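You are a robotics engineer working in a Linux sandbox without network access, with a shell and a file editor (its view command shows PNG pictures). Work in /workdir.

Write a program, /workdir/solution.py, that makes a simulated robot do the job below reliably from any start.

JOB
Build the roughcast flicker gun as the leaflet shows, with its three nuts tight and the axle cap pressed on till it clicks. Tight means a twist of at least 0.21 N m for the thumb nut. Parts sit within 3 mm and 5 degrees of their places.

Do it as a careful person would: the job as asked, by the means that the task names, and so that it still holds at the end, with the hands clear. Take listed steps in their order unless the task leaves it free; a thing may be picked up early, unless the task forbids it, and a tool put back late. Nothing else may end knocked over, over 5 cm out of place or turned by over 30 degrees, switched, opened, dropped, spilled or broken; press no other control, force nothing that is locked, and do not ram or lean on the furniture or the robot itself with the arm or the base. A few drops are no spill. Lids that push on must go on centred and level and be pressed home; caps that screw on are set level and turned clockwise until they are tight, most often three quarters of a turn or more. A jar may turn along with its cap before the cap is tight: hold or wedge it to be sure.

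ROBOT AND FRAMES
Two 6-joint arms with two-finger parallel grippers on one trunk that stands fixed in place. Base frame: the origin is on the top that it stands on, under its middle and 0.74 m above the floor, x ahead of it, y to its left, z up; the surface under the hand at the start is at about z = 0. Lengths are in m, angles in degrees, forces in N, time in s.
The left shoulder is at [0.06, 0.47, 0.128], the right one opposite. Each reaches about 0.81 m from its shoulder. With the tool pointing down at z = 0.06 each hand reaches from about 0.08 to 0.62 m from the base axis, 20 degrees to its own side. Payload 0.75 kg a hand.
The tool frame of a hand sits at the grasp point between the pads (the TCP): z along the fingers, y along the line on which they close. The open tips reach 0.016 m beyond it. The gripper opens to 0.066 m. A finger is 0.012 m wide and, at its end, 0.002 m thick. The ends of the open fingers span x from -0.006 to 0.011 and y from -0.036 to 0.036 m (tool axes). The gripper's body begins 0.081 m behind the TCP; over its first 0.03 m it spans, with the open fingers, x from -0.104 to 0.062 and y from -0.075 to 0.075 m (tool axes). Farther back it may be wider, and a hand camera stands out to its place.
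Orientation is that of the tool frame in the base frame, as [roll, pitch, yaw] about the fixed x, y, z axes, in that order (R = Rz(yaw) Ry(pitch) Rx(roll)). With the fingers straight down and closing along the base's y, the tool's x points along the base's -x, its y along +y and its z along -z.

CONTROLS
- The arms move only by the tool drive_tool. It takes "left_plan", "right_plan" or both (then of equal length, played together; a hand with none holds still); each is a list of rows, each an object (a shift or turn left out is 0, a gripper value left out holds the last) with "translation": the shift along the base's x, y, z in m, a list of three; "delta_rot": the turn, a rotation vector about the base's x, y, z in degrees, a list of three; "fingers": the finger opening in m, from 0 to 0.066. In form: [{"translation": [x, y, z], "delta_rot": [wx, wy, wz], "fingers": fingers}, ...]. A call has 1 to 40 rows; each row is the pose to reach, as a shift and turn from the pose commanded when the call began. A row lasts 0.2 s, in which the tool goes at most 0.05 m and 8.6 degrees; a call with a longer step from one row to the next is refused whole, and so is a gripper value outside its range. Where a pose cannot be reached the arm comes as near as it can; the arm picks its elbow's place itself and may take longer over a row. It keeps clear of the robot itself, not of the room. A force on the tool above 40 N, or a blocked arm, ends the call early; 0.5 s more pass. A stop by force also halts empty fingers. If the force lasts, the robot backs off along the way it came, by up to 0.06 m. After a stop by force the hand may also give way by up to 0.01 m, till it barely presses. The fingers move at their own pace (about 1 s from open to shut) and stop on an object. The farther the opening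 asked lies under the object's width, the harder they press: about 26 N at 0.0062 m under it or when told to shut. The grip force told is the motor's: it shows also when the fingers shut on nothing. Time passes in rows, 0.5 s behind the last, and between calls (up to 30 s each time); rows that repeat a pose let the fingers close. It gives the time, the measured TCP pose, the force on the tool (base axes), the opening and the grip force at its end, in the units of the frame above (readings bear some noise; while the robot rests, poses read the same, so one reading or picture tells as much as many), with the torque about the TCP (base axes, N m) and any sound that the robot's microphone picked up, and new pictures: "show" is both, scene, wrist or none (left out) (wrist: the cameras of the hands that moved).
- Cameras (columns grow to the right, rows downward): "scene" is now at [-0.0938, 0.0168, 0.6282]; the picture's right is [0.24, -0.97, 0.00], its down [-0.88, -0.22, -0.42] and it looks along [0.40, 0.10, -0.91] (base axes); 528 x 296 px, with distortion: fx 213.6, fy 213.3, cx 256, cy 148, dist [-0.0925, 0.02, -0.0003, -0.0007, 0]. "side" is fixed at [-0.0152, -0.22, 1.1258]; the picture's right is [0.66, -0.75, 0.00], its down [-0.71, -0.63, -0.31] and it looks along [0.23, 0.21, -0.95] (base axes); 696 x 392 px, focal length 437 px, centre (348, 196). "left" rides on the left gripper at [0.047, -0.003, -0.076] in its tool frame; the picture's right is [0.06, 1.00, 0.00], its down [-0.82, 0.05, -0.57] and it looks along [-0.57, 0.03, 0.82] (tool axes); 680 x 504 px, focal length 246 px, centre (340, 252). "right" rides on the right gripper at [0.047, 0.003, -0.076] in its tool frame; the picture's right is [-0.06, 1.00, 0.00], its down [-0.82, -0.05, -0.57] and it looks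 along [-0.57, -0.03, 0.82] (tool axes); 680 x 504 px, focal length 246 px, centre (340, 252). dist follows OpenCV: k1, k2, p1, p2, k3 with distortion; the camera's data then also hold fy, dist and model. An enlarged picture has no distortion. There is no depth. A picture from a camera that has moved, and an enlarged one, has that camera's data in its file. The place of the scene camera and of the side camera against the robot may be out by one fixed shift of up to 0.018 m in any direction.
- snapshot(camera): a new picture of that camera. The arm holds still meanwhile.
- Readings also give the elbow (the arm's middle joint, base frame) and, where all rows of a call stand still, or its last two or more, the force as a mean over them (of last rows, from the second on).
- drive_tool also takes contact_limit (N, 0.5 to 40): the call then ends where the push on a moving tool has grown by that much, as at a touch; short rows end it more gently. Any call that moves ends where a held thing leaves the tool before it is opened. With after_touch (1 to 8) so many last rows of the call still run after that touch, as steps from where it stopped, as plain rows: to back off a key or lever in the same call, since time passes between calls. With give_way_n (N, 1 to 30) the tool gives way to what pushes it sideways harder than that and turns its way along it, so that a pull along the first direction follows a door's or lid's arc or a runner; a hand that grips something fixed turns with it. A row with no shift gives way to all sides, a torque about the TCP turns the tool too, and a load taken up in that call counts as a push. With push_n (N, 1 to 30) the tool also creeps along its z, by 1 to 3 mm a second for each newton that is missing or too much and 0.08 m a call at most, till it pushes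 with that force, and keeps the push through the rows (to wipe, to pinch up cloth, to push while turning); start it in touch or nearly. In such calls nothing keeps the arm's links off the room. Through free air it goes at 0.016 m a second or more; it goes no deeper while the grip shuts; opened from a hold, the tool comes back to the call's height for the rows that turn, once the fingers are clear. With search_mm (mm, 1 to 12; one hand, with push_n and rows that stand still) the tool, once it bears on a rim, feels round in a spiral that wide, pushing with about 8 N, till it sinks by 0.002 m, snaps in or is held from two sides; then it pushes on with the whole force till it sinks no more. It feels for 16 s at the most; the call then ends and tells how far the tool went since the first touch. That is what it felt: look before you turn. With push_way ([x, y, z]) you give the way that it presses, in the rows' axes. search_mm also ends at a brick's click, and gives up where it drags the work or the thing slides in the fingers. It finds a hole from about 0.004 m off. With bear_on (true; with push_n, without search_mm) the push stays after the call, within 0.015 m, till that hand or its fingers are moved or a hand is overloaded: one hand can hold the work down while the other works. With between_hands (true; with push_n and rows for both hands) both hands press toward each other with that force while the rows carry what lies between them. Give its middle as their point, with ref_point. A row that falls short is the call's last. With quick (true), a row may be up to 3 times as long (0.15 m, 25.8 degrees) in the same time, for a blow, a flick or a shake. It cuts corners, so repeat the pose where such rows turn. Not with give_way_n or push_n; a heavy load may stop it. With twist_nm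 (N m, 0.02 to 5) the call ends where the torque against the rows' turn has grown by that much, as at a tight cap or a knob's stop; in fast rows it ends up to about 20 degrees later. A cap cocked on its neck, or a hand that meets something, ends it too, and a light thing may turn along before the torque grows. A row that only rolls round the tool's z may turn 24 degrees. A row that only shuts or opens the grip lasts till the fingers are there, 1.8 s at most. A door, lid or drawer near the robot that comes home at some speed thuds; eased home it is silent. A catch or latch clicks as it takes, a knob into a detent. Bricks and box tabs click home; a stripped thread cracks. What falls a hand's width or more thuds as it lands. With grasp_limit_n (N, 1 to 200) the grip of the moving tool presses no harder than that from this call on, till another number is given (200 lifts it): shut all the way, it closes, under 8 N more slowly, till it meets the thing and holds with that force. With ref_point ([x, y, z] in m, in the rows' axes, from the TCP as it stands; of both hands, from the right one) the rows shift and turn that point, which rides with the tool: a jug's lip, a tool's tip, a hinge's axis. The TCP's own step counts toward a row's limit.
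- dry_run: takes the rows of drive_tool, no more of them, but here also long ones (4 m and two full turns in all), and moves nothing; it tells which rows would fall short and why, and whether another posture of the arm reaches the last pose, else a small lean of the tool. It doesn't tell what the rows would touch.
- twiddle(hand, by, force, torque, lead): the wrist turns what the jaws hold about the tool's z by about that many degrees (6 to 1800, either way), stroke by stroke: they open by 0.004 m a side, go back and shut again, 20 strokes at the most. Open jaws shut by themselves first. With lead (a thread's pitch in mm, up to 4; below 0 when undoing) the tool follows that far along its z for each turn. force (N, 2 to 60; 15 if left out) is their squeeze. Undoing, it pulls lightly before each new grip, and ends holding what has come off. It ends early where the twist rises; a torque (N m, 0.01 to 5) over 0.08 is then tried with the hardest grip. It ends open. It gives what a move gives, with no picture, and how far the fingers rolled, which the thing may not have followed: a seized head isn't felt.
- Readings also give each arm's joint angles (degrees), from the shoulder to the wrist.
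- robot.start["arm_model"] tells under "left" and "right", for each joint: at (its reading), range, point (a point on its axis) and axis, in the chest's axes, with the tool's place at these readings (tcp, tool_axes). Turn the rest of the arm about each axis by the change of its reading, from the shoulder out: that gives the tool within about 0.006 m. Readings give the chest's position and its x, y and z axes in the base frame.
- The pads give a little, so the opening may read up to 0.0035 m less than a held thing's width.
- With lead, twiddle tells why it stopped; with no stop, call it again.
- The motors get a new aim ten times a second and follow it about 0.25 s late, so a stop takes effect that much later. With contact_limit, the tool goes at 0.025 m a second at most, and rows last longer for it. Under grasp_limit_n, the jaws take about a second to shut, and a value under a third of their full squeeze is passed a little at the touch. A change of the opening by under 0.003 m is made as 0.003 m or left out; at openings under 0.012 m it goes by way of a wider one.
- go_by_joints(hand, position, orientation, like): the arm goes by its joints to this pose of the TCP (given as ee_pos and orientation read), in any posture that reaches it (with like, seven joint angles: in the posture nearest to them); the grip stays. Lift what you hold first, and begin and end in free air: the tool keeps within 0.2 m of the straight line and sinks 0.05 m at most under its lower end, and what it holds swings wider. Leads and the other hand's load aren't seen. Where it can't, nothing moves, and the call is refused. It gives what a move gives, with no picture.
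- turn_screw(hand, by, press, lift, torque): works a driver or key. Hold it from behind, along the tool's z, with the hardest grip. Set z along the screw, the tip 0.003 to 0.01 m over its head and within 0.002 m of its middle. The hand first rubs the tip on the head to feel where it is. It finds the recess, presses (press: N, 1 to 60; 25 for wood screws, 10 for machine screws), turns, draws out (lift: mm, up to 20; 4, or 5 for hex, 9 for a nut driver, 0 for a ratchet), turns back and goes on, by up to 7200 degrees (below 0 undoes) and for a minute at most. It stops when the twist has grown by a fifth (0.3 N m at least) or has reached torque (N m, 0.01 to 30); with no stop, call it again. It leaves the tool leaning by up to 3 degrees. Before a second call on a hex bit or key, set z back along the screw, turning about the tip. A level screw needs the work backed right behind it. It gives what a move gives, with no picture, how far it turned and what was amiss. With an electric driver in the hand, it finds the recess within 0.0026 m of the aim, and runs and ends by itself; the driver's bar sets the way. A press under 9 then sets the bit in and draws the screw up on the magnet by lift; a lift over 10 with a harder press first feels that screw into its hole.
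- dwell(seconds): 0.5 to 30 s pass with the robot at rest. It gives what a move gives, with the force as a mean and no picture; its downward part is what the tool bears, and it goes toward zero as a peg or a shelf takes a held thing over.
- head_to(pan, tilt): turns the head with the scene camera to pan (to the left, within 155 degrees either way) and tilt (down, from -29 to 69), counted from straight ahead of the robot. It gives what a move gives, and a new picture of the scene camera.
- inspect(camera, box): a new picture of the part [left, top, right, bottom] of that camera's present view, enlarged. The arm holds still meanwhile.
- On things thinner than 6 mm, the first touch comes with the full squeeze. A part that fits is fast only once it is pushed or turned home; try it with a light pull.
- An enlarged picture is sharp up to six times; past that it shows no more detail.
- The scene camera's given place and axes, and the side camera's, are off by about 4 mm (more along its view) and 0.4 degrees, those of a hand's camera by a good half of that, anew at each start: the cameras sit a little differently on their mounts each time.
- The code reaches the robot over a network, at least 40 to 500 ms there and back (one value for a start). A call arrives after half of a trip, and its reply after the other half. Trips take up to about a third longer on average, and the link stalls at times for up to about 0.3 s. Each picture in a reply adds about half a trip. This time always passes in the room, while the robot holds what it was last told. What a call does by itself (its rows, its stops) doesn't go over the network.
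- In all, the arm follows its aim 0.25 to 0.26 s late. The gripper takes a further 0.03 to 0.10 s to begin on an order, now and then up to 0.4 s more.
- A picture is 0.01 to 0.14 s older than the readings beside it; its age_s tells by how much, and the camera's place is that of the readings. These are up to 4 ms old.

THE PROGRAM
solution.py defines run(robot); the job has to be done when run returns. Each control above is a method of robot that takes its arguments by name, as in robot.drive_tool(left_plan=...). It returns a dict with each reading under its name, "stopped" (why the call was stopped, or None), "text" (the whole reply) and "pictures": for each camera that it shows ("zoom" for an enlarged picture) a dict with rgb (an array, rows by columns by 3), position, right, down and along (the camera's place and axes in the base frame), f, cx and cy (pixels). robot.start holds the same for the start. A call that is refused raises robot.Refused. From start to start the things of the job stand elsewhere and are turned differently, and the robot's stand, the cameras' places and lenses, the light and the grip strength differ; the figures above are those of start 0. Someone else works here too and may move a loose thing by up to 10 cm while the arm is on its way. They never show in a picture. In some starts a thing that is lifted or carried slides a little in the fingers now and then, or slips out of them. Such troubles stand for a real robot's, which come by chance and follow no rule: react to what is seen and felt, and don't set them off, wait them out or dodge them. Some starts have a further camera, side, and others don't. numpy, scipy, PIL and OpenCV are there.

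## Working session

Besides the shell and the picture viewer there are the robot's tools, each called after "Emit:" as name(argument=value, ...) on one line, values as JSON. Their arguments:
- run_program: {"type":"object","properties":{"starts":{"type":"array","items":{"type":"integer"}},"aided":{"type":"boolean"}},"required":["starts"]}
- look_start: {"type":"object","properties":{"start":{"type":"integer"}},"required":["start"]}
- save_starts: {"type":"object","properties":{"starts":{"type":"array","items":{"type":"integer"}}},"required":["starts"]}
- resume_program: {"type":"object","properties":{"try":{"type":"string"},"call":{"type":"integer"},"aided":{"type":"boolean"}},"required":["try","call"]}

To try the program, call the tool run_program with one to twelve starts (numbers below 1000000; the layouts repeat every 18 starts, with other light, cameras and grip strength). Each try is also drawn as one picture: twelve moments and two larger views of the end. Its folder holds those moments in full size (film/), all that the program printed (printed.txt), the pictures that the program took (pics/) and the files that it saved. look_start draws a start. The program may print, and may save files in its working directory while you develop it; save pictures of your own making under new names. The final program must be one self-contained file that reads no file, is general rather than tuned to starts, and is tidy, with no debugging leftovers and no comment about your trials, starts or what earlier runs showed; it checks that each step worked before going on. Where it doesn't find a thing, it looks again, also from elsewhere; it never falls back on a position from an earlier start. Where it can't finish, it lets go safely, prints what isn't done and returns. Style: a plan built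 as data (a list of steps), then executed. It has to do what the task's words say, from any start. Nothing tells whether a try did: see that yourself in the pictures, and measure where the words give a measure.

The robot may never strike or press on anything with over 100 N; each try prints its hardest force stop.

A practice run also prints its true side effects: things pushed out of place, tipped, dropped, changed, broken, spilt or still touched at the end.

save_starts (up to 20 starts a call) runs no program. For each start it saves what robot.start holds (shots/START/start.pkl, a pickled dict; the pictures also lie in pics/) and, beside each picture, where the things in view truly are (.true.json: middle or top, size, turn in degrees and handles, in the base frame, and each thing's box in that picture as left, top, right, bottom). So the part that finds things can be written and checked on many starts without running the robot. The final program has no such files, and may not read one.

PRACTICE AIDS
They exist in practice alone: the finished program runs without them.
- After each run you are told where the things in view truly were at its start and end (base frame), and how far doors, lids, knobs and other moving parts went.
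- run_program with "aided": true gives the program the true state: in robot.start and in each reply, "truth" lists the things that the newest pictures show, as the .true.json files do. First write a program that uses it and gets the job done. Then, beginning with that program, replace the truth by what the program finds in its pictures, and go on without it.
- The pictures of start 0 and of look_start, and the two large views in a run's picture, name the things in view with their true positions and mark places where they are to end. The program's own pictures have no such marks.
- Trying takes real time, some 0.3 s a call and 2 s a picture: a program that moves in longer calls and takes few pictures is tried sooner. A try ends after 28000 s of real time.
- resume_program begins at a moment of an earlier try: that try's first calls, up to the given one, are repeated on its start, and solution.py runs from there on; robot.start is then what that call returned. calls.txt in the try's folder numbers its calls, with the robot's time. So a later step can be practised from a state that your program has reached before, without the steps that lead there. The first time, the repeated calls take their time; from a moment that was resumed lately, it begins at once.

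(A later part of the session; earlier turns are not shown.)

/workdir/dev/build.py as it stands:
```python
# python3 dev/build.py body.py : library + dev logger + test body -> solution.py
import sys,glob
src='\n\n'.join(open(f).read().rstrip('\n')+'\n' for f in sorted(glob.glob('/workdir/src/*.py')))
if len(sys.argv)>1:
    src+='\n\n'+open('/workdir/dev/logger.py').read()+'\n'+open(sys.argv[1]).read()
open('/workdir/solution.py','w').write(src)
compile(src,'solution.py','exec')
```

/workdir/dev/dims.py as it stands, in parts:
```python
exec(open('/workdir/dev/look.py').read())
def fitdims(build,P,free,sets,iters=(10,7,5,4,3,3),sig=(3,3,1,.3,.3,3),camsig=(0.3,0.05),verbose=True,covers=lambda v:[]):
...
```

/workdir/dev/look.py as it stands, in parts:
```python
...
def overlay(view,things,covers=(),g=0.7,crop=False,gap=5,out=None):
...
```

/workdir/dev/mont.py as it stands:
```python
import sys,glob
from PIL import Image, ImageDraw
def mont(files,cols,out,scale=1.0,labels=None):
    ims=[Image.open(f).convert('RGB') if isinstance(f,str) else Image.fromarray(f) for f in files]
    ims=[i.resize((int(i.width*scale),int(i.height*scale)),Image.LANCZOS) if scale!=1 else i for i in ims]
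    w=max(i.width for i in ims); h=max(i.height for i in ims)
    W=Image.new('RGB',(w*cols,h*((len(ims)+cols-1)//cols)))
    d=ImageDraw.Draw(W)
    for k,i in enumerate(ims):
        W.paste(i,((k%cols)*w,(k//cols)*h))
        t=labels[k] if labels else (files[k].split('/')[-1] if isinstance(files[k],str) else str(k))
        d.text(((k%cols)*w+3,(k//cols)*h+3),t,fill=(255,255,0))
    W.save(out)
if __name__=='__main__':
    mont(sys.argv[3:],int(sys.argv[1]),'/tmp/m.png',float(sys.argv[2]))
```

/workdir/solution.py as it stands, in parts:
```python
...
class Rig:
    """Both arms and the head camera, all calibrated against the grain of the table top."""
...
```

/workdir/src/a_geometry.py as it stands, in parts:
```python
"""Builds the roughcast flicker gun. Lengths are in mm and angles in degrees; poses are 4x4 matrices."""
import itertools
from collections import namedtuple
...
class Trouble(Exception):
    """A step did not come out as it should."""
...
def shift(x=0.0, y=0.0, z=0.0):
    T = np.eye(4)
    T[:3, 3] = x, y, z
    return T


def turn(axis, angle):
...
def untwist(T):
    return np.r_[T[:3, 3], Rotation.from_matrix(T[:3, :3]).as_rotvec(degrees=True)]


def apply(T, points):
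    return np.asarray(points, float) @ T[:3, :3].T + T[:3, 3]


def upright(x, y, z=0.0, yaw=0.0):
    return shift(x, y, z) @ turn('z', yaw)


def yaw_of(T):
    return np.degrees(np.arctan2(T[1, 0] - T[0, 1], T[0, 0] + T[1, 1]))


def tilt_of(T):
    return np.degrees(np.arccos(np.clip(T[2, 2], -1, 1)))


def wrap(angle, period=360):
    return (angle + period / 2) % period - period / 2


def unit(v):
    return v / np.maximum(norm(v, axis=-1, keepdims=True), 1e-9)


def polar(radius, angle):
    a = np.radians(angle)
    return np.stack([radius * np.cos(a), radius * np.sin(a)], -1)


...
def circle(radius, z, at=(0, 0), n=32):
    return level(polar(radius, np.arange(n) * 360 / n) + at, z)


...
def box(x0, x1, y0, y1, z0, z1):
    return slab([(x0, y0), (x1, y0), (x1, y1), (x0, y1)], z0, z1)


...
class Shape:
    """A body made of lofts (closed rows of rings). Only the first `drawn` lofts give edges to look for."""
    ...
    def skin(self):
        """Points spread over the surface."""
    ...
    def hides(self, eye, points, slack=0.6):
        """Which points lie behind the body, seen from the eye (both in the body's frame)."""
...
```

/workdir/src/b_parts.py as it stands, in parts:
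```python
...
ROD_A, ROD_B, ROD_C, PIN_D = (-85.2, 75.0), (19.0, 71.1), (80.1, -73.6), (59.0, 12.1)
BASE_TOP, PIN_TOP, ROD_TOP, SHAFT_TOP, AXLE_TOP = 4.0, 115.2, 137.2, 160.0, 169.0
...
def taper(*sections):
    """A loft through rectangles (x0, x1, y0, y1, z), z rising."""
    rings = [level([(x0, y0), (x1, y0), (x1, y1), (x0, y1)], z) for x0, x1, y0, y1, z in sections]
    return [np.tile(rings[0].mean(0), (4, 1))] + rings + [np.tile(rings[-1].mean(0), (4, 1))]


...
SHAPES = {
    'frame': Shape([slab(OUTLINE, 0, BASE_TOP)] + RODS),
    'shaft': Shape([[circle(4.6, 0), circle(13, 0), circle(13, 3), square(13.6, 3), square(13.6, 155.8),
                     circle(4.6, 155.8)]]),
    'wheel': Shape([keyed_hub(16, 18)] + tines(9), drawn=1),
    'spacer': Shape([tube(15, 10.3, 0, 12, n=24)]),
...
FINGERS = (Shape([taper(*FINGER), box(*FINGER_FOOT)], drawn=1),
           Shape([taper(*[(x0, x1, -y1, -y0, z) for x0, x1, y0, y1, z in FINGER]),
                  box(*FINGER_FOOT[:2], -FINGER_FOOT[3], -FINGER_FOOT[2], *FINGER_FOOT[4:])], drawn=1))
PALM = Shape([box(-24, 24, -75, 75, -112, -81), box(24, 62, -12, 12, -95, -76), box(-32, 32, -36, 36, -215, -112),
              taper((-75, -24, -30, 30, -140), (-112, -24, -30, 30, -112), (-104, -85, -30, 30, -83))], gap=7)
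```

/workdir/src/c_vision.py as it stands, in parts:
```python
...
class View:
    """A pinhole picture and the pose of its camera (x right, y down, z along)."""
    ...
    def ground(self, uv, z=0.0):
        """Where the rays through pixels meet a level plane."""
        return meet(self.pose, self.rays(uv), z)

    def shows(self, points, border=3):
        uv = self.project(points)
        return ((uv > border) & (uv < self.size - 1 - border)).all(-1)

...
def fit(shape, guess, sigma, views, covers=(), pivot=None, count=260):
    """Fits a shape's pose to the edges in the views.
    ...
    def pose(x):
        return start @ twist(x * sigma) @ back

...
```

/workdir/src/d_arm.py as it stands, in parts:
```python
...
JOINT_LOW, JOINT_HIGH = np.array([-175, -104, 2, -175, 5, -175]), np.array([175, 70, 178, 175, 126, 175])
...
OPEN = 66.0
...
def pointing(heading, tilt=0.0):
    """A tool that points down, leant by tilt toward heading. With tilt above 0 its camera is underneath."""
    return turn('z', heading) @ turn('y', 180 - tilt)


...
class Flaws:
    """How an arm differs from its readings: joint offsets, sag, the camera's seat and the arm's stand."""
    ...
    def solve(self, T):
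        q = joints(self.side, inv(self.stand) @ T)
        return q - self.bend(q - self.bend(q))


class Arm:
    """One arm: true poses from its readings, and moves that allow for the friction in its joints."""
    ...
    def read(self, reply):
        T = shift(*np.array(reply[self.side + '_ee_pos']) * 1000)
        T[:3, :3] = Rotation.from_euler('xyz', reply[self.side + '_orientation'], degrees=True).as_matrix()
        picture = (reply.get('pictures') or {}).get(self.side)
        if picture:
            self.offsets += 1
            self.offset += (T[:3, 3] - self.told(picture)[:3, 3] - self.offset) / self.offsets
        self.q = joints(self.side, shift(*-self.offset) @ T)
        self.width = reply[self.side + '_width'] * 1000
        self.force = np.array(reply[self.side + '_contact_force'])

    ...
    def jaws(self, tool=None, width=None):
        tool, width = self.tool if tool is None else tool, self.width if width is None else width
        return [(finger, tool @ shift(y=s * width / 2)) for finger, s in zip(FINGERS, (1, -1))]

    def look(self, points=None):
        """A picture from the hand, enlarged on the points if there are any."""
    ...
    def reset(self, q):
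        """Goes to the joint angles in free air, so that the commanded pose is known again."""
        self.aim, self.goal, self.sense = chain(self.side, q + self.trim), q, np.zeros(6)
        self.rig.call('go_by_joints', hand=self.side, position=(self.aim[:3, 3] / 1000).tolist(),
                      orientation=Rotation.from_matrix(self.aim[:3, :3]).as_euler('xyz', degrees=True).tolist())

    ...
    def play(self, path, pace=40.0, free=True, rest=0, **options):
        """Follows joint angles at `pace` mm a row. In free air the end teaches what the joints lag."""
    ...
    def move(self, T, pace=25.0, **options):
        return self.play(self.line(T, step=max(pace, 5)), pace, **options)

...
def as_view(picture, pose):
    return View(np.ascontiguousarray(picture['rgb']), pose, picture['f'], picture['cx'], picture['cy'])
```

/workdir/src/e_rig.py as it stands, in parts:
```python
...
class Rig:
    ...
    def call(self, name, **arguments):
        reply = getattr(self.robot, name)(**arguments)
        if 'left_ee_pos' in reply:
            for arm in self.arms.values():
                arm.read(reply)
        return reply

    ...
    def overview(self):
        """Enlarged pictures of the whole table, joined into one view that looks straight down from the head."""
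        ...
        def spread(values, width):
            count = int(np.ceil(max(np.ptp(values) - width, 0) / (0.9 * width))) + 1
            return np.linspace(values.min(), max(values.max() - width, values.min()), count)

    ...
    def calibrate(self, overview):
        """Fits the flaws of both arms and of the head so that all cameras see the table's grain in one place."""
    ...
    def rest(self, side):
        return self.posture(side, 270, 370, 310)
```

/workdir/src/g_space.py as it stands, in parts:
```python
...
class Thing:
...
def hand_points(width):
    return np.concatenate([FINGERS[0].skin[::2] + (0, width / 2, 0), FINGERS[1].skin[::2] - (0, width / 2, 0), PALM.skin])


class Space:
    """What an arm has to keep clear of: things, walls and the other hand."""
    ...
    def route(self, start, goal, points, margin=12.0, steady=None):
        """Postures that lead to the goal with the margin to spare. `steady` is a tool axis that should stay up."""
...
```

```bash
cd /workdir; python3 - <<'E'
s=open('src/b_parts.py').read()
s=s.replace('''PALM = Shape([box(-24, 24, -75, 75, -112, -81), box(24, 62, -12, 12, -95, -76), box(-32, 32, -36, 36, -215, -112),
              taper((-75, -24, -30, 30, -140), (-112, -24, -30, 30, -112), (-104, -85, -30, 30, -83))], gap=7)''',
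'''PALM = Shape([box(-27, 27, -78, 78, -112, -79), box(24, 65, -15, 15, -98, -68), box(-35, 35, -39, 39, -215, -112),
              taper((-78, -24, -33, 33, -143), (-115, -24, -33, 33, -110), (-107, -82, -33, 33, -80))], gap=7)''')
open('src/b_parts.py','w').write(s)
E
cat > src/h_grips.py <<'E'
# ---------------------------------------------------------------- ways to hold the parts

Grip = namedtuple('Grip', 'width spots tilts best_tilt symmetry')
Hold = namedtuple('Hold', 'arm grip backing spin drop')
ROUND = range(0, 360, 15)
LEANS = (-20, -10, 0, 10, 20, 30, 40, 45)


def around(heights, headings=ROUND):
    """Spots for the fingertips on a part's axis: x, y, z and the heading of the tool."""
    return [(0, 0, z, heading) for z in heights for heading in headings]


GRIPS = {
    'shaft': Grip(13.6, around((95, 115, 135), range(0, 360, 90)), (10, 20, 30, 40), 25, 90),
    'wheel': Grip(32, around((10.5,)), LEANS, 5, 90),
    'spacer': Grip(30, around((3,)), LEANS, 5, 15),
    'handle': Grip(29, around((85, 65)), (-30, 0, 10, 20, 30, 45, 60), 20, 15),
    'bar': Grip(13.6, around((99, 85)), LEANS[2:], 15, 15),
    'hood': Grip(1.8, [(*polar(66.1, a), 93, a + s) for a in (195, 205, 215) for s in (90, 270)], LEANS, 0, 360),
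    'plate': Grip(36, around((9,)), LEANS, 5, 360),
    'nut': Grip(27.5, around((3,)), LEANS, 0, 15),
    'crank': Grip(29.6, around((7,)), LEANS, 5, 360),
    'cap': Grip(19, around((3,)), LEANS, 0, 15),
}


def grip_pose(spot, tilt):
    """The tool in a part's frame, with the lowest corner of its fingers at the spot's height."""
    t = np.radians(tilt)
    return shift(*spot[:3]) @ shift(z=5 * np.cos(t) + 5 * abs(np.sin(t))) @ pointing(spot[3], tilt) @ shift(*-PAD)


def raised(T, heights):
    return np.array([shift(z=h) @ T for h in heights])


def strain(arm, poses):
    """How awkward these tool poses are for an arm; infinite where it cannot take them."""
    q = arm.flaws.solve(np.asarray(poses))
    if not ((q > JOINT_LOW + 3) & (q < JOINT_HIGH - 2)).all() or q[:, 2].min() < 24 or np.ptp(q, axis=0).max() > 60:
        return np.inf
    over = np.maximum([(45 - q[:, 2]) / 12, (35 - q[:, 4]) / 15, (abs(q[:, 5]) - 120) / 50, (-50 - q[:, 1]) / 30], 0)
    return ((over ** 2).sum(0) + (q[:, 3] / 45) ** 2 + abs(q[:, 5]) / 400).max()
E
cat > src/i_job.py <<'E'
# ---------------------------------------------------------------- the work

HOVER, LIFT = 24.0, 50.0
Step = namedtuple('Step', 'name kind at seat mouths')


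class Job:
    def __init__(self, robot):
        self.rig = Rig(robot)
        self.things, self.walls = [], (np.inf, np.inf)
        self.held = {}

    def one(self, kind):
        return next(t for t in self.things if t.kind == kind)

    @property
    def frame(self):
        return self.one('frame')

    def space(self, arm, *ignored):
        return Space(arm, [t for t in self.things if t not in ignored], self.walls)

    def choose(self, thing, seat, top):
        """The best way to take a thing, carry it over the height `top` and lower it toward its seat."""
        spec, rise = GRIPS[thing.kind], top + HOVER - seat[2, 3]
        drops = np.r_[np.arange(0, rise - HOVER - 12, 6), rise - HOVER - 6, rise - 10, rise + 10]
        open_hand, tight_hand = hand_points(min(spec.width + 26, OPEN)), hand_points(spec.width + 4)
        spaces = {arm: (self.space(arm, thing), self.space(arm)) for arm in self.rig.arms.values()}

        def backings(grip):
            way = unit((0, 0, 1) - (thing.pose @ grip)[:3, 2])
            return [shift(*way * d) for d in (45, 65, 85, 110)]

        @functools.cache
        def take_strain(arm, spot, tilt):
            return strain(arm, raised(thing.pose @ grip_pose(spot, tilt), (0, LIFT)))

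        @functools.cache
        def put_strain(arm, spot, tilt):
            return strain(arm, raised(seat @ grip_pose(spot, tilt), (max(rise - 100, 0), rise + 10)))

        @functools.cache
        def take_room(arm, spot, tilt):
            grip = grip_pose(spot, tilt)
            others, everything = spaces[arm]
            for backing in backings(grip):
                tool = backing @ thing.pose @ grip
                if everything.gap(arm.flaws.solve(tool), open_hand) > 9:
                    way = [thing.pose @ grip + (tool - thing.pose @ grip) * k / 3 for k in range(3)]
                    gap = min(others.gap(q, open_hand) for q in arm.flaws.solve(np.array(way + [shift(z=LIFT) @ way[0]])))
                    return (((20 - gap) / 9) ** 2 if gap > 3 else np.inf), backing
            return np.inf, None

        @functools.cache
        def put_room(arm, spot, tilt):
            reached = np.inf
            for drop, q in zip(drops[::-1], arm.flaws.solve(raised(seat @ grip_pose(spot, tilt), drops[::-1]))):
                if spaces[arm][0].gap(q, tight_hand, 6) < 4:
                    break
                reached = drop
            return (reached / 25 if reached <= max(min(rise - HOVER - 20, 75), 0) else np.inf), reached

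        options = []
        for arm, spot, tilt in itertools.product(spaces, spec.spots, spec.tilts):
            first = take_strain(arm, spot, tilt) + ((tilt - spec.best_tilt) / 18) ** 2
            for spin in range(0, 360, spec.symmetry) if first < np.inf else ():
                turned = (*spot[:3], (spot[3] + spin) % 360)
                options.append((first + put_strain(arm, turned, tilt), arm, spot, turned, tilt))
        best, least = None, np.inf
        for cost, arm, spot, turned, tilt in sorted(options, key=lambda o: o[0]):
            if cost >= least:
                break
            if cost + put_room(arm, turned, tilt)[0] < least:
                (a, backing), (b, drop) = take_room(arm, spot, tilt), put_room(arm, turned, tilt)
                if cost + a + b < least:
                    best, least = Hold(arm, grip_pose(spot, tilt), backing, turned[3] - spot[3], drop), cost + a + b
                    self.note = arm.side, spot, turned, tilt, drop, round(cost, 1), round(a, 1), round(b, 1)
        return best, least

    def load(self, arm):
        """The points that ride on an arm's tool."""
        if arm not in self.held:
            return hand_points(arm.width)
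        thing, place = self.held[arm]
        return np.r_[hand_points(arm.width), apply(place, thing.shape.skin[::3])]

    def travel(self, arm, goal, pace=45.0):
        goal = arm.flaws.solve(goal) if goal.ndim == 2 else goal
        thing, place = self.held.get(arm, (None, None))
        steady = place[:3, 2] if thing and thing.kind != 'handle' else None
        arm.play(self.space(arm, thing).route(arm.goal, goal, self.load(arm), steady=steady), pace, rest=1)

    def covers(self, arm, thing):
        held, place = self.held.get(arm, (None, None))
        if held:
            held.pose = arm.tool @ place
        return arm.jaws() + [t.body for t in self.things if t is not thing and t.kind not in ('post', 'leaflet')]

    def sight(self, arm, thing, doubt, spot=None, wide=None):
        """Fits a thing in a wide picture of the hand's camera, then in one enlarged on a spot (x, y, z, radius)."""
        views, covers = [wide or arm.look()], self.covers(arm, thing)
        pivot = None if spot is None else spot[:3]
        found = fit(thing.shape, thing.pose, doubt, views, covers, pivot)
        points = thing.shape.hull if spot is None else np.r_[circle(spot[3], spot[2] - 8, spot[:2]), circle(spot[3], spot[2] + 8, spot[:2])]
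        views.append(arm.look(apply(found.pose, points)))
        found = fit(thing.shape, found.pose, np.minimum(doubt, 6 * found.spread + (0.5, 0.5, 0.5, 0.2, 0.2, 0.2)), views, covers, pivot)
        TRACE('sight', thing, found, views, covers)
        return found

    def take(self, thing, hold):
        arm, spec = hold.arm, GRIPS[thing.kind]
        for other in self.rig.arms.values():
            if other is not arm and abs(other.goal - self.rig.rest(other.side)).max() > 1:
                self.travel(other, self.rig.rest(other.side))
        arm.grip(min(spec.width + 26, OPEN))
        self.travel(arm, hold.backing @ thing.pose @ hold.grip)
        found = self.sight(arm, thing, (4, 4, 1, 0.5, 0.5, 0.01 if spec.symmetry == 15 else 3))
        thing.pose = found.pose
        tool = thing.pose @ hold.grip
        arm.move(shift(*hold.backing[:3, 3] * 0.4) @ tool, 12)
        arm.move(tool, 8, free=False, rest=1)
        TRACE('at grip', untwist(inv(tool) @ arm.tool))
        arm.grip(0)
        TRACE('shut', arm.width, untwist(inv(tool) @ arm.tool))
        self.held[arm] = thing, inv(arm.tool) @ thing.pose
        arm.move(shift(z=LIFT) @ tool, 12, rest=1)
        self.inspect_held(arm)

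    def inspect_held(self, arm, wide=None):
        thing, place = self.held[arm]
        self.covers(arm, thing)
        found = self.sight(arm, thing, (1.5, 1.5, 1.5, 2.5, 2.5, 0.01 if GRIPS[thing.kind].symmetry == 15 else 2.5), wide=wide)
        self.held[arm] = thing, inv(arm.tool) @ found.pose
        TRACE('in hand', arm.width, untwist(inv(place) @ self.held[arm][1]))
E
sed -i 's/^import itertools/import functools\nimport itertools/' src/a_geometry.py
cat > dev/logger.py <<'E'
import pickle,time,traceback,os
np.set_printoptions(precision=2,suppress=True,linewidth=200)
class Logged:
    def __init__(s,r): s._r=r; s.start=r.start; s.Refused=r.Refused; s.log=[]; s.tag=''; s.last=r.start
    def __getattr__(s,n):
        if n.startswith('_'): raise AttributeError(n)
        def f(**kw):
            t=time.time(); r=getattr(s._r,n)(**kw); s.log.append((n,s.tag,kw,{k:v for k,v in r.items() if k!='pictures'},time.time()-t))
            if 'time_s' in r: s.last=r
            return r
        return f
    def save(s): pickle.dump(({k:v for k,v in s.start.items() if k!='pictures'},s.log),open('log.pkl','wb'))
DEV={'n':0,'base':0}
OUT=open('trace.txt','w')
def fmt(a):
    if isinstance(a,(float,np.floating)): return '%.2f'%a
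    if isinstance(a,np.ndarray) and a.shape==(4,4): return '<%.1f %.1f %.1f y%.1f t%.1f>'%(*a[:3,3],yaw_of(a),tilt_of(a))
    if isinstance(a,tuple): return '('+' '.join(fmt(x) for x in a)+')'
    return str(a)
def TRACE(what,*a):
    r=DEV['r']; head='%d %.0fs'%(len(r.log)+DEV['base'],r.last['time_s'])
    if what=='sight':
        thing,found,views,covers=a; DEV['n']+=1
        os.makedirs('sights',exist_ok=True)
        names={id(v):k for k,v in SHAPES.items()}; names.update({id(FINGERS[0]):'f0',id(FINGERS[1]):'f1'})
        pickle.dump(dict(kind=thing.kind,guess=thing.pose,pose=found.pose,views=[(cv2.imencode('.png',v.rgb)[1],v.pose,v.f,v.cx,v.cy) for v in views],covers=[(names[id(s)],T) for s,T in covers]),open('sights/%03d.pkl'%DEV['n'],'wb'))
        print(head,'sight#%d'%DEV['n'],thing.kind,fmt(found.pose),'d',untwist(inv(thing.pose)@found.pose).round(1),'sc %.2f seen %.2f'%(found.score,found.seen),'sp',found.spread[:3],file=OUT,flush=True)
    else: print(head,what,*[fmt(x) for x in a],file=OUT,flush=True)
def save_state(job,name):
    r=DEV['r']; rig=job.rig; call=len(r.log)+DEV['base']
    d=dict(call=call,head=rig.head_flaw,lens=rig.lens,walls=job.walls,things=[{k:v for k,v in t.__dict__.items() if k!='shape'} for t in job.things],
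        arms={s:dict({k:v for k,v in a.__dict__.items() if k not in('rig','flaws')},values=a.flaws.values) for s,a in rig.arms.items()},
        held={a.side:(job.things.index(t),p) for a,(t,p) in job.held.items()},start={'pictures':r.start['pictures']},extra=DEV.get('extra'),
        job={k:v for k,v in job.__dict__.items() if k not in('rig','things','walls','held')})
    pickle.dump(d,open('state_%s.pkl'%name,'wb')); TRACE('STATE',name,call)
def load_state(r,path):
    d=pickle.load(open(path,'rb')); DEV['base']=d['call']; DEV['extra']=d['extra']
    now=r.start; r.start=dict(now,pictures=d['start']['pictures'])
    job=Job.__new__(Job); job.__dict__.update(d['job']); rig=job.rig=Rig.__new__(Rig); rig.robot=r; rig.heard=''; rig.lens=d['lens']; rig.head_flaw=d['head']; rig.arms={}
    for s,v in d['arms'].items():
        a=Arm.__new__(Arm); a.flaws=Flaws(s,v.pop('values')); a.__dict__.update(v); a.rig=rig; rig.arms[s]=a
    job.walls=d['walls']; job.things=[]
    for v in d['things']: t=Thing(v['kind'],v['pose']); t.__dict__.update(v); job.things.append(t)
    job.held={rig.arms[s]:(job.things[i],p) for s,(i,p) in d['held'].items()}
    if 'time_s' not in r.last: r.last=dict(time_s=0)
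    return job
def run(robot):
    r=DEV['r']=Logged(robot); t=time.time()
    try: go(r)
    except Exception: traceback.print_exc(); traceback.print_exc(file=OUT)
    finally: r.save(); OUT.flush(); print('wall %.0f cpu %.0f calls %d'%(time.time()-t,time.process_time(),len(r.log)))
E
cat >> dev/look.py <<'E'
def TRACE(*a): pass
def sight(run,n):
    d=pickle.load(open(glob.glob('/workdir/runs/%s*/sights/%03d.pkl'%(run,n))[0],'rb'))
    S=dict(SHAPES,f0=FINGERS[0],f1=FINGERS[1])
    d['views']=[View(cv2.imdecode(b,1),*r) for b,*r in d['views']]; d['covers']=[(S[k],T) for k,T in d['covers']]; d['shape']=SHAPES[d['kind']]
    return d
def sheet(ims,cols=2,out='/tmp/m.png',scale=1):
    ims=[cv2.copyMakeBorder(cv2.resize(i,None,fx=min(680/i.shape[1],504/i.shape[0]),fy=min(680/i.shape[1],504/i.shape[0])),0,504,0,680,0)[:504,:680] for i in ims]
    while len(ims)%cols: ims.append(0*ims[0])
    m=np.vstack([np.hstack(ims[i:i+cols]) for i in range(0,len(ims),cols)])
    cv2.imwrite(out,cv2.resize(m,None,fx=scale,fy=scale,interpolation=cv2.INTER_AREA)[...,::-1])
E
cat > dev/show.py <<'E'
# python3 dev/show.py run cols scale n[:view] ... : overlays of logged sights -> /tmp/m.png
exec(open('/workdir/dev/look.py').read())
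ims=[]
for a in sys.argv[4:]:
    n,*k=a.split(':'); d=sight(sys.argv[1],int(n))
    for v in ([d['views'][int(k[0])]] if k else d['views']):
        ims.append(overlay(v,[(d['shape'],d['pose'])],d['covers'],gap=9)); cv2.putText(ims[-1],a,(5,25),0,0.8,(255,255,0),2)
sheet(ims,int(sys.argv[2]),scale=float(sys.argv[3]))
E
cat > /tmp/body.py <<'E'
KIND={'flicker gun frame':('frame',5.5,-4),'square shaft':('shaft',0,0),'spring comb wheel':('wheel',0,0),'nylon spacer':('spacer',0,0),'flicker bar':('bar',0,0),'wooden carrying handle':('handle',0,0),'curved hood':('hood',-10.3,1.2),'upper side plate':('plate',5.5,-4),'crank':('crank',-30.8,0),'thumb nut':('nut',0,0)}
def go(r):
    job=Job(r); rig=job.rig
    for s,a in rig.arms.items():
        a.reset(a.q+(0,-4,0,0,0,0)); a.play([rig.rest(s)])
    rig.lens=rig.call('head_to',pan=5,tilt=62)['pictures']['scene']
    o=rig.calibrate(rig.overview())
    for t in r.start['truth']:
        k,dx,dy=KIND[t['name']]; job.things.append(Thing(k,upright(t['centre'][0]*1000,t['centre'][1]*1000,t['foot_top_z'][0]*1000,t['yaw'])@shift(dx,dy)))
    for k,uv,z in (('cap',(996,657),12),('nut',(843,664),14)):
        p=o.ground(np.array([uv],float),z)[0]; job.things.append(Thing(k,upright(*p[:2])))
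    job.things+=[Thing('rack',upright(380,460,0,-90)),Thing('leaflet',upright(*o.ground(np.array([[847,229.]]))[0][:2])),Thing('post',np.eye(4))]
    job.walls=(740,600)
    for t in job.things[:-2]:
        f=fit(t.shape,t.pose,(2,2,0.3,0.1,0.1,2),[o],[u.body for u in job.things if u is not t]); TRACE('over',t.kind,t.pose,untwist(inv(t.pose)@f.pose),f.score)
    save_state(job,'cal')
    shaft=job.one('shaft'); seat=job.frame.pose@shift(z=4)
    t=time.time(); hold,cost=job.choose(shaft,seat,AXLE_TOP); TRACE('choose',job.note,time.time()-t)
    job.take(shaft,hold); arm=hold.arm
    seat=seat@turn('z',hold.spin)
    job.travel(arm,shift(z=AXLE_TOP+HOVER-4)@seat@inv(job.held[arm][1]))
    wide=arm.look(); job.inspect_held(arm,wide)
    f=job.sight(arm,job.frame,(2,2,1,0.3,0.3,1),(0,0,AXLE_TOP-8,14),wide); job.frame.pose=f.pose
    DEV['extra']=dict(spin=hold.spin,drop=hold.drop); save_state(job,'hover')
E
python3 dev/build.py /tmp/body.py
```

```text
(no output)
```

Emit:
run_program(starts=[5], aided=true)

```text
start 5: the program ran to its end; ended at 124 s after 83 calls; force stops 0; side effects: fg shaft is still touched; picture: runs/009_start5/film.png
truly, at the start (base frame, m): flicker gun frame middle [0.357, 0.043, 0.085], turned -85.0 degrees; square shaft middle [0.315, 0.46, 0.092], turned -90.0 degrees; spring comb wheel middle [0.226, 0.229, 0.009], turned -88.0 degrees; nylon spacer middle [0.342, -0.471, 0.006], turned -41.0 degrees; spring comb wheel middle [0.097, 0.266, 0.009], turned -1.0 degrees; nylon spacer middle [0.08, -0.261, 0.006], turned -97.0 degrees; spring comb wheel middle [0.238, -0.145, 0.009], turned -99.0 degrees; nylon spacer middle [0.424, -0.358, 0.006], turned 70.0 degrees; spring comb wheel middle [0.264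, -0.286, 0.009], turned -91.0 degrees; flicker bar middle [0.38, 0.46, 0.07], turned -90.0 degrees; wooden carrying handle middle [0.301, 0.353, 0.056], turned -158.0 degrees; curved hood middle [0.412, -0.161, 0.056], turned -89.0 degrees; upper side plate middle [0.428, 0.277, 0.013], turned -90.0 degrees; crank middle [0.498, 0.023, 0.025], turned -88.0 degrees; thumb nut middle [0.137, 0.169, 0.007], turned -35.0 degrees; thumb nut middle [0.194, 0.05, 0.007], turned -61.0 degrees
truly, at the end (base frame, m): flicker gun frame middle [0.357, 0.043, 0.085], turned -85.0 degrees; square shaft middle [0.351, 0.031, 0.262], turned -175.0 degrees; spring comb wheel middle [0.226, 0.229, 0.009], turned -88.0 degrees; nylon spacer middle [0.342, -0.471, 0.006], turned -41.0 degrees; spring comb wheel middle [0.097, 0.266, 0.009], turned -1.0 degrees; nylon spacer middle [0.08, -0.261, 0.006], turned -97.0 degrees; spring comb wheel middle [0.238, -0.145, 0.009], turned -99.0 degrees; nylon spacer middle [0.424, -0.358, 0.006], turned 70.0 degrees; spring comb wheel middle [0.264, -0.286, 0.009], turned -91.0 degrees; flicker bar middle [0.38, 0.46, 0.07], turned -90.0 degrees; wooden carrying handle middle [0.301, 0.353, 0.056], turned -158.0 degrees; curved hood middle [0.412, -0.161, 0.056], turned -89.0 degrees; upper side plate middle [0.428, 0.277, 0.013], turned -90.0 degrees; crank middle [0.498, 0.023, 0.025], turned -88.0 degrees; thumb nut middle [0.137, 0.169, 0.007], turned -35.0 degrees; thumb nut middle [0.194, 0.05, 0.007], turned -61.0 degrees
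wall 54 cpu 14 calls 83
```

```bash
cd /workdir; cat runs/009*/trace.txt; python3 dev/show.py 009 3 0.7 1 2:1 3 4:1
```

```text
68 106s over frame <353.5 37.2 0.0 y-85.0 t0.0> [0. 0. 0. 0. 0. 0.] 0.00
68 106s over shaft <315.0 460.0 14.0 y-90.0 t0.0> [-0.54  0.28 -0.02  0.    0.02 -0.09] 0.74
68 106s over wheel <226.0 229.0 0.0 y-88.0 t0.0> [-0.78  0.75  0.03  0.    0.    0.47] 0.73
68 106s over spacer <342.0 -471.0 0.0 y-41.0 t0.0> [ 1.65  2.15  0.03 -0.   -0.01  0.12] 0.82
68 106s over wheel <97.0 266.0 0.0 y-1.0 t0.0> [ 1.1  -0.15  0.02  0.   -0.   -0.05] 0.73
68 106s over spacer <80.0 -261.0 0.0 y-97.0 t0.0> [-0.23  2.18  0.02  0.   -0.   -0.05] 0.72
68 106s over wheel <238.0 -145.0 0.0 y-99.0 t0.0> [0. 0. 0. 0. 0. 0.] 0.00
68 106s over spacer <424.0 -358.0 0.0 y70.0 t0.0> [0. 0. 0. 0. 0. 0.] 0.00
68 106s over wheel <264.0 -286.0 0.0 y-91.0 t0.0> [0. 0. 0. 0. 0. 0.] 0.00
68 106s over bar <380.0 460.0 14.0 y-90.0 t0.0> [-1.03  0.36 -0.01 -0.01  0.02  0.27] 0.83
68 106s over handle <301.0 353.0 0.0 y-158.0 t0.0> [-0.87 -0.4   0.02 -0.02  0.    0.21] 0.82
68 106s over hood <413.0 -150.7 0.0 y-89.0 t0.0> [0. 0. 0. 0. 0. 0.] 0.00
68 106s over plate <424.0 271.5 0.0 y-90.0 t0.0> [-0.97  0.62 -0.   -0.01 -0.    0.14] 0.86
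68 106s over crank <496.9 53.8 0.0 y-88.0 t0.0> [ 0. -0.  0.  0.  0. -0.] 0.00
68 106s over nut <137.0 169.0 0.0 y-35.0 t0.0> [ 0.38  0.86  0.03  0.   -0.    0.03] 0.70
68 106s over nut <194.0 50.0 0.0 y-61.0 t0.0> [-0. -0.  0.  0.  0. -0.] 0.00
68 106s over cap <105.1 -152.5 0.0 y0.0 t0.0> [-2.96 -2.07 -0.01 -0.   -0.    0.02] 0.55
68 106s over nut <96.9 -2.2 0.0 y0.0 t0.0> [0. 0. 0. 0. 0. 0.] 0.00
68 106s over rack <380.0 460.0 0.0 y-90.0 t0.0> [-2.46 -0.05 -0.06 -0.07  0.02  0.2 ] 0.60
68 106s STATE cal 68
68 106s choose (left (0 0 115 90) (0 0 115 0) 30 0.00 0.40 0.00 0.00) 0.34
73 112s sight#1 shaft <315.2 460.8 14.3 y-89.9 t0.3> d [-0.8  0.2  0.3  0.3  0.   0.1] sc 0.80 seen 0.96 sp [0.08 0.36 0.4 ]
75 115s at grip [ 0.27  0.6   1.11 -0.17  0.14  0.09]
76 116s shut 13.60 [ 0.42  0.7   1.37 -0.17  0.14  0.09]
79 118s sight#2 shaft <316.5 459.8 64.3 y-90.2 t1.4> d [-0.6  1.9 -0.5  0.8 -0.  -0.4] sc 0.79 seen 1.00 sp [0.1  0.36 0.22]
79 118s in hand 13.60 [-0.56  1.88 -0.59  0.84 -0.03 -0.41]
82 123s sight#3 shaft <351.5 33.6 185.0 y-172.5 t2.8> d [ 0.2 -0.7  1.4 -2.  -0.3  3. ] sc 0.68 seen 0.99 sp [0.13 0.43 0.21]
82 123s in hand 13.60 [ 0.16 -0.86  1.44 -1.98 -0.26  2.98]
83 123s sight#4 frame <355.9 37.9 -0.0 y-85.1 t0.0> d [-0.5  2.5 -0.   0.   0.  -0.1] sc 0.82 seen 0.43 sp [0.22 0.05 0.52]
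83 123s STATE hover 83
```

View /tmp/m.png

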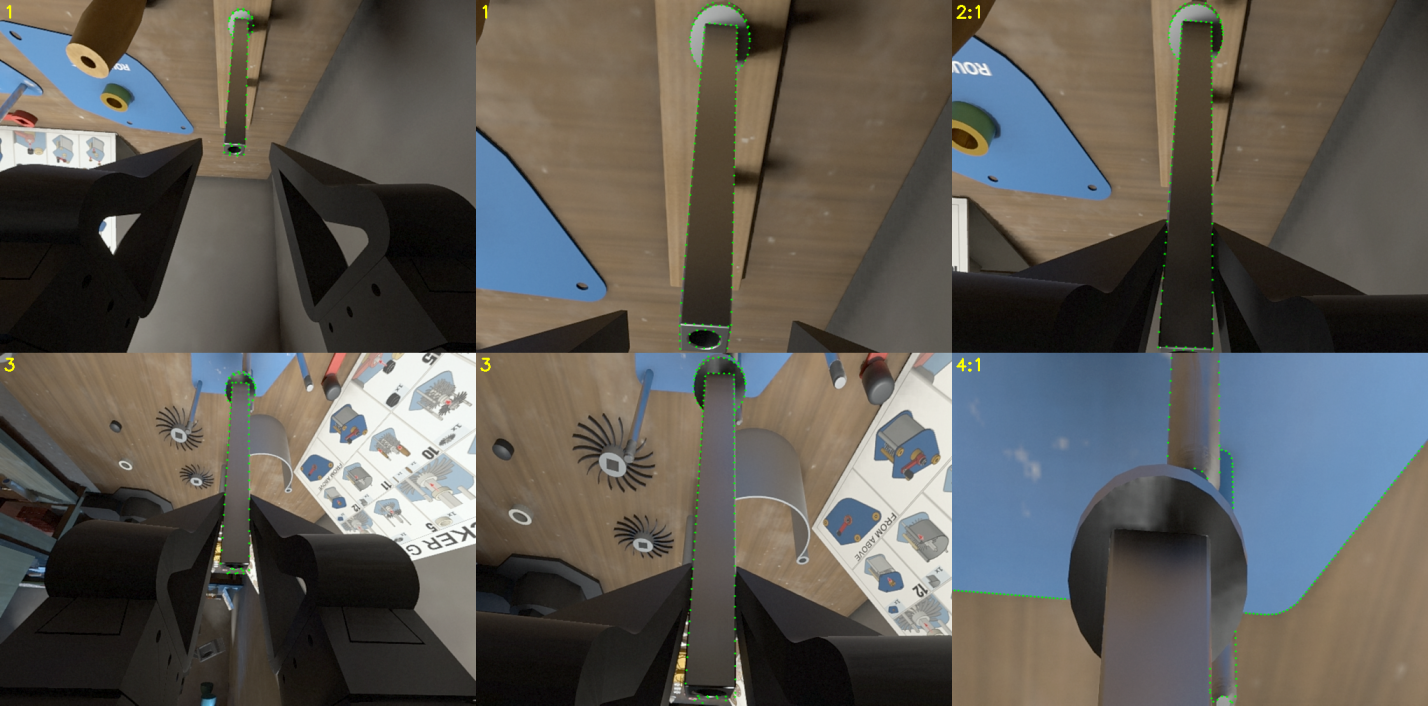

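```bash
cd /workdir; python3 - <<'E'
s=open('src/h_grips.py').read()
s=s.replace("'width spots tilts best_tilt symmetry'","'width spots tilts best_tilt symmetry play'")
for k,p in (('shaft','(0.3, 0.3, 1.5)'),):
    pass
s=s.replace("25, 90),","25, 90, 0.2),").replace("LEANS, 5, 90),","LEANS, 5, 90, 2),").replace(", 15),\n",", 15, 0.01),\n").replace(", 360),\n",", 360, 2),\n")
open('src/h_grips.py','w').write(s)
s=open('src/i_job.py').read()
s=s.replace("(1.5, 1.5, 1.5, 2.5, 2.5, 0.01 if GRIPS[thing.kind].symmetry == 15 else 2.5)","(1.5, 1.5, 1.5, 2, 2, GRIPS[thing.kind].play)")
s=s.replace("Step = namedtuple('Step', 'name kind at seat mouths')","Step = namedtuple('Step', 'name kind at seat guide mouths')")
s+='''
    def seat(self, step, spin=0.0):
        """Where a part is to end. What goes on the shaft follows the shaft."""
        if step.guide == 'frame':
            return self.frame.pose @ upright(*step.at, step.seat, spin)
        top = self.one('shaft').pose @ shift(z=SHAFT_TOP - BASE_TOP)
        skew = wrap(yaw_of(top) - yaw_of(self.frame.pose), 90)
        return upright(*top[:2, 3], top[2, 3] - SHAFT_TOP + step.seat, yaw_of(self.frame.pose) + skew + spin)

    def carry(self, arm, pose):
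        """The tool's pose that brings what it holds to a pose."""
        return pose @ inv(self.held[arm][1])

    def part(self, arm):
        return arm.tool @ self.held[arm][1]

    def find_guide(self, arm, step, hover):
        """Looks at the tip that the held part is to go over, from a place where nothing hides it."""
        thing, place = self.held[arm]
        guide = self.one(step.guide)
        spot = (*step.at, step.mouths[-1] - (BASE_TOP if step.guide == 'shaft' else 0), 14)
        ring = apply(guide.pose, np.r_[circle(9, spot[2], spot[:2], 8), circle(6, spot[2] - 12, spot[:2], 8)])
        space, load, lens = self.space(arm, thing), self.load(arm), self.rig.robot.start['pictures'][arm.side]
        options = []
        for radius, angle in itertools.product((0, 20, 35, 50, 70), range(0, 360, 30)):
            tool = shift(*polar(radius, angle)) @ hover
            view = as_view(lens, tool @ arm.flaws.mount)
            seen = view.shows(ring, 25)
            for shape, pose in arm.jaws(tool) + [(thing.shape, tool @ place)]:
                seen &= ~shape.hides(apply(inv(pose), view.pose[:3, 3]), apply(inv(pose), ring))
            options.append((strain(arm, [tool]) + radius / 25 - 8 * seen.mean(), tool))
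        for cost, tool in sorted(options, key=lambda o: o[0]):
            if space.gap(arm.flaws.solve(tool), load) > 10:
                break
        self.travel(arm, tool)
        wide = arm.look()
        self.inspect_held(arm, wide)
        doubt = (2, 2, 1, 0.3, 0.3, 1) if step.guide == 'frame' else (1.5, 1.5, 0.7, 0.3, 0.3, 6)
        guide.pose = self.sight(arm, guide, doubt, spot, wide).pose

    def enter(self, arm, mouth):
        """Lowers the held part through a mouth; where it meets the rim, it tries again close by."""
        for attempt in range(12):
            arm.move(self.carry(arm, shift(z=14 if attempt == 0 else 9) @ mouth), 12)
            arm.move(self.carry(arm, shift(z=3) @ mouth), 4, rest=1)
            above = untwist(inv(mouth) @ self.part(arm))
            arm.move(self.carry(arm, shift(z=-7) @ mouth), 3, free=False)
            miss = untwist(inv(mouth) @ self.part(arm))
            TRACE('peck', above, miss, arm.force)
            if miss[2] < -3.5:
                return
        raise Trouble('the part does not go on')

    def put(self, step, hold):
        arm = hold.arm
        thing = self.held[arm][0]
        self.find_guide(arm, step, self.carry(arm, shift(z=step.mouths[0] + HOVER - step.seat) @ self.seat(step, hold.spin)))
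        seat = self.seat(step, hold.spin)
        arm.move(self.carry(arm, shift(z=step.mouths[0] + 12 - step.seat) @ seat), 15)
        self.enter(arm, shift(z=step.mouths[-1] - step.seat) @ seat)
        reply = arm.move(self.carry(arm, shift(z=hold.drop - 1) @ seat), 5, free=False, contact_limit=12)
        TRACE('down', untwist(inv(seat) @ self.part(arm)), arm.force, reply['stopped'])
        arm.grip(GRIPS[thing.kind].width + 12)
        del self.held[arm]
        thing.pose = seat
        tool = arm.tool
        arm.move(shift(z=max(AXLE_TOP + 35 - tool[2, 3], 40)) @ tool, 15, rest=1)
        found = self.sight(arm, thing, (1, 1, 2, 0.5, 0.5, 4))
        thing.pose = found.pose


AXLE, OVER_SHAFT = (0, 0), (AXLE_TOP, SHAFT_TOP)
PLAN = [
    Step('square shaft', 'shaft', AXLE, 4, 'frame', (AXLE_TOP,)),
    Step('first wheel', 'wheel', AXLE, 7, 'shaft', OVER_SHAFT),
    Step('first spacer', 'spacer', AXLE, 25, 'shaft', OVER_SHAFT),
    Step('second wheel', 'wheel', AXLE, 37, 'shaft', OVER_SHAFT),
    Step('second spacer', 'spacer', AXLE, 55, 'shaft', OVER_SHAFT),
    Step('third wheel', 'wheel', AXLE, 67, 'shaft', OVER_SHAFT),
    Step('third spacer', 'spacer', AXLE, 85, 'shaft', OVER_SHAFT),
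    Step('fourth wheel', 'wheel', AXLE, 97, 'shaft', OVER_SHAFT),
    Step('handle', 'handle', ROD_A, 4, 'frame', (ROD_TOP,)),
    Step('flicker bar', 'bar', PIN_D, 4, 'frame', (PIN_TOP,)),
    Step('hood', 'hood', AXLE, 4, 'frame', (ROD_TOP,)),
    Step('upper plate', 'plate', AXLE, 117, 'frame', (AXLE_TOP, SHAFT_TOP, ROD_TOP)),
]
'''
open('src/i_job.py','w').write(s)
E
cat > /tmp/body.py <<'E'
def do(job,k):
    step=PLAN[k]; t=time.time(); opts=[]
    for th in job.things:
        if th.kind==step.kind and th.seat is None:
            hold,cost=job.choose(th,job.seat(step),step.mouths[0]); opts.append((cost,th,hold,job.note))
    cost,th,hold,note=min(opts,key=lambda o:o[0]); TRACE('==',step.name,note,time.time()-t)
    job.take(th,hold); job.put(step,hold); th.seat=k
    save_state(job,'s%d'%k)
def go(r):
    job=load_state(r,'/workdir/runs/009_start5/state_cal.pkl')
    job.one('cap').pose=job.one('cap').pose@shift(-2.96,-2.07)
    for k in range(0,4): do(job,k)
E
python3 dev/build.py /tmp/body.py; sed -n 66,70p runs/009*/calls.txt | cut -c1-150
```

```text
66 99.2 s snapshot
67 104.3 s drive_tool
68 106.0 s drive_tool
69 108.3 s drive_tool
70 109.6 s drive_tool
```

Emit:
resume_program(try="009_start5", call=68, aided=true)

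```text
start 5: the program ran to its end; ended at 177 s after 47 calls; force stops 0; side effects: none; picture: runs/010_start5/film.png
truly, at the start (base frame, m): flicker gun frame middle [0.357, 0.043, 0.085], turned -85.0 degrees; square shaft middle [0.315, 0.46, 0.092], turned -90.0 degrees; spring comb wheel middle [0.226, 0.229, 0.009], turned -88.0 degrees; nylon spacer middle [0.342, -0.471, 0.006], turned -41.0 degrees; spring comb wheel middle [0.097, 0.266, 0.009], turned -1.0 degrees; nylon spacer middle [0.08, -0.261, 0.006], turned -97.0 degrees; spring comb wheel middle [0.238, -0.145, 0.009], turned -99.0 degrees; nylon spacer middle [0.424, -0.358, 0.006], turned 70.0 degrees; spring comb wheel middle [0.264, -0.286, 0.009], turned -91.0 degrees; flicker bar middle [0.38, 0.46, 0.07], turned -90.0 degrees; wooden carrying handle middle [0.301, 0.353, 0.056], turned -158.0 degrees; curved hood middle [0.412, -0.161, 0.056], turned -89.0 degrees; upper side plate middle [0.428, 0.277, 0.013], turned -90.0 degrees; crank middle [0.498, 0.023, 0.025], turned -88.0 degrees; thumb nut middle [0.137, 0.169, 0.007], turned -35.0 degrees; thumb nut middle [0.194, 0.05, 0.007], turned -61.0 degrees
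truly, at the end (base frame, m): flicker gun frame middle [0.357, 0.043, 0.085], turned -85.0 degrees; square shaft middle [0.354, 0.037, 0.082], turned -175.0 degrees; spring comb wheel middle [0.354, 0.037, 0.016], turned -85.0 degrees; nylon spacer middle [0.342, -0.471, 0.006], turned -41.0 degrees; spring comb wheel middle [0.097, 0.266, 0.009], turned -1.0 degrees; nylon spacer middle [0.08, -0.261, 0.006], turned -97.0 degrees; spring comb wheel middle [0.238, -0.145, 0.009], turned -99.0 degrees; nylon spacer middle [0.424, -0.358, 0.006], turned 70.0 degrees; spring comb wheel middle [0.264, -0.286, 0.009], turned -91.0 degrees; flicker bar middle [0.38, 0.46, 0.07], turned -90.0 degrees; wooden carrying handle middle [0.301, 0.353, 0.056], turned -158.0 degrees; curved hood middle [0.412, -0.161, 0.056], turned -89.0 degrees; upper side plate middle [0.428, 0.277, 0.013], turned -90.0 degrees; crank middle [0.498, 0.023, 0.025], turned -88.0 degrees; thumb nut middle [0.137, 0.169, 0.007], turned -35.0 degrees; thumb nut middle [0.194, 0.05, 0.007], turned -61.0 degrees
Traceback (most recent call last):
  File "solution.py", line 1199, in run
    try: go(r)
         ~~^^^
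  File "solution.py", line 1214, in go
    for k in range(0,4): do(job,k)
                         ~~^^^^^^^
  File "solution.py", line 1209, in do
    job.take(th,hold); job.put(step,hold); th.seat=k
    ~~~~~~~~^^^^^^^^^
  File "solution.py", line 1039, in take
    arm, spec = hold.arm, GRIPS[thing.kind]
                ^^^^^^^^
AttributeError: 'NoneType' object has no attribute 'arm'
wall 45 cpu 12 calls 47
```

```bash
cd /workdir; cat runs/010*/trace.txt | head -40; python3 dev/show.py 010 3 0.7 4:1 6:1 8:0 8:1 9:1 10:1; wc -l solution.py
```

```text
68 106s == square shaft (left (0 0 115 90) (0 0 115 0) 30 0.00 0.40 0.00 0.00) 0.60
73 111s sight#1 shaft <315.2 460.8 14.2 y-89.9 t0.3> d [-0.8  0.2  0.2  0.3  0.   0.1] sc 0.78 seen 0.99 sp [0.08 0.36 0.42]
75 115s at grip [-0.09  0.4   0.99 -0.    0.06  0.  ]
76 116s shut 13.60 [ 0.15  0.4   1.2  -0.01  0.16  0.01]
79 118s sight#2 shaft <315.9 459.3 64.2 y-89.9 t1.3> d [ 0.6  2.  -0.3  0.8 -0.4 -0. ] sc 0.78 seen 0.99 sp [0.05 0.36 0.2 ]
79 118s in hand 13.60 [ 0.37  1.97 -0.46  0.76 -0.35 -0.01]
82 122s sight#3 shaft <320.5 50.0 185.5 y-175.9 t1.1> d [ 0.1  0.2 -0.4 -0.5  0.   0. ] sc 0.72 seen 0.99 sp [0.05 0.4  0.22]
82 122s in hand 13.60 [ 0.13  0.08 -0.55 -0.45  0.03  0.04]
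83 122s sight#4 frame <355.7 38.0 -0.0 y-85.2 t0.0> d [-0.6  2.3 -0.  -0.   0.  -0.2] sc 0.84 seen 0.50 sp [0.2  0.08 0.38]
87 129s peck [-0.47  0.3   0.53 -0.28 -0.45  0.2 ] [-0.25 -0.18 -5.66  0.25 -0.15  0.34] [ 5.9 -6.   2.8]
88 137s down [-0.99  0.55  2.79  0.36  0.41  0.31] [-0.4 -0.8  1.5] None
92 140s sight#5 shaft <356.1 38.2 5.0 y-175.6 t0.4> d [-0.4 -0.1  1.1  0.4  0.1 -0.5] sc 0.71 seen 0.57 sp [0.06 0.31 0.46]
92 140s STATE s0 92
92 140s == first wheel (left (0 0 10.50 30) (0 0 10.50 30) 10 60.00 0.10 0.00 2.40) 4.54
96 149s sight#6 wheel <226.9 230.2 0.2 y-87.3 t0.2> d [-1.2  1.   0.2  0.1 -0.1  0.7] sc 0.75 seen 1.16 sp [0.13 0.09 0.29]
98 153s at grip [-0.25 -0.37  0.7   0.13  0.06 -0.12]
99 154s shut 30.20 [-0.31 -0.42  0.9   0.29 -0.04  0.17]
102 156s sight#7 wheel <225.8 230.4 50.9 y-87.7 t0.4> d [-0.1 -0.6  0.  -0.3  0.3 -0.3] sc 0.70 seen 1.04 sp [0.15 0.11 0.2 ]
102 156s in hand 30.20 [-0.11 -0.7  -0.09 -0.31  0.31 -0.33]
105 161s sight#8 wheel <367.0 20.4 187.6 y-85.1 t0.4> d [ 0.3  0.2 -0.4  0.4 -0.1  0.2] sc 0.71 seen 1.02 sp [0.16 0.11 0.22]
105 161s in hand 30.20 [ 0.17  0.21 -0.38  0.37 -0.06  0.24]
106 161s sight#9 shaft <356.1 38.0 4.4 y-174.7 t0.1> d [ 0.1  0.1 -0.6 -0.3 -0.   0.9] sc 0.61 seen 0.90 sp [0.07 0.09 0.38]
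110 168s peck [-0.24 -0.52  2.69 -0.19  0.29  0.23] [ 0.52  0.36 -5.9  -0.19 -0.16  0.33] [ 4.3 -6.9  0.5]
111 172s down [ 0.12  0.91 63.91  0.18 -0.64  0.49] [-0.2  0.   1.5] None
115 176s sight#10 wheel <356.0 38.0 8.1 y-84.5 t0.3> d [ 0.4  0.2  0.6  0.3 -0.2  0.3] sc 0.71 seen 0.62 sp [0.12 0.09 0.64]
115 176s STATE s1 115
115 176s == first spacer (left (0 0 10.50 15) (0 0 10.50 15) 20 54.00 1.10 0.00 2.20) 1.36
Traceback (most recent call last):
  File "solution.py", line 1199, in run
    try: go(r)
         ~~^^^
  File "solution.py", line 1214, in go
    for k in range(0,4): do(job,k)
                         ~~^^^^^^^
  File "solution.py", line 1209, in do
    job.take(th,hold); job.put(step,hold); th.seat=k
    ~~~~~~~~^^^^^^^^^
  File "solution.py", line 1039, in take
    arm, spec = hold.arm, GRIPS[thing.kind]
                ^^^^^^^^
1214 solution.py
```

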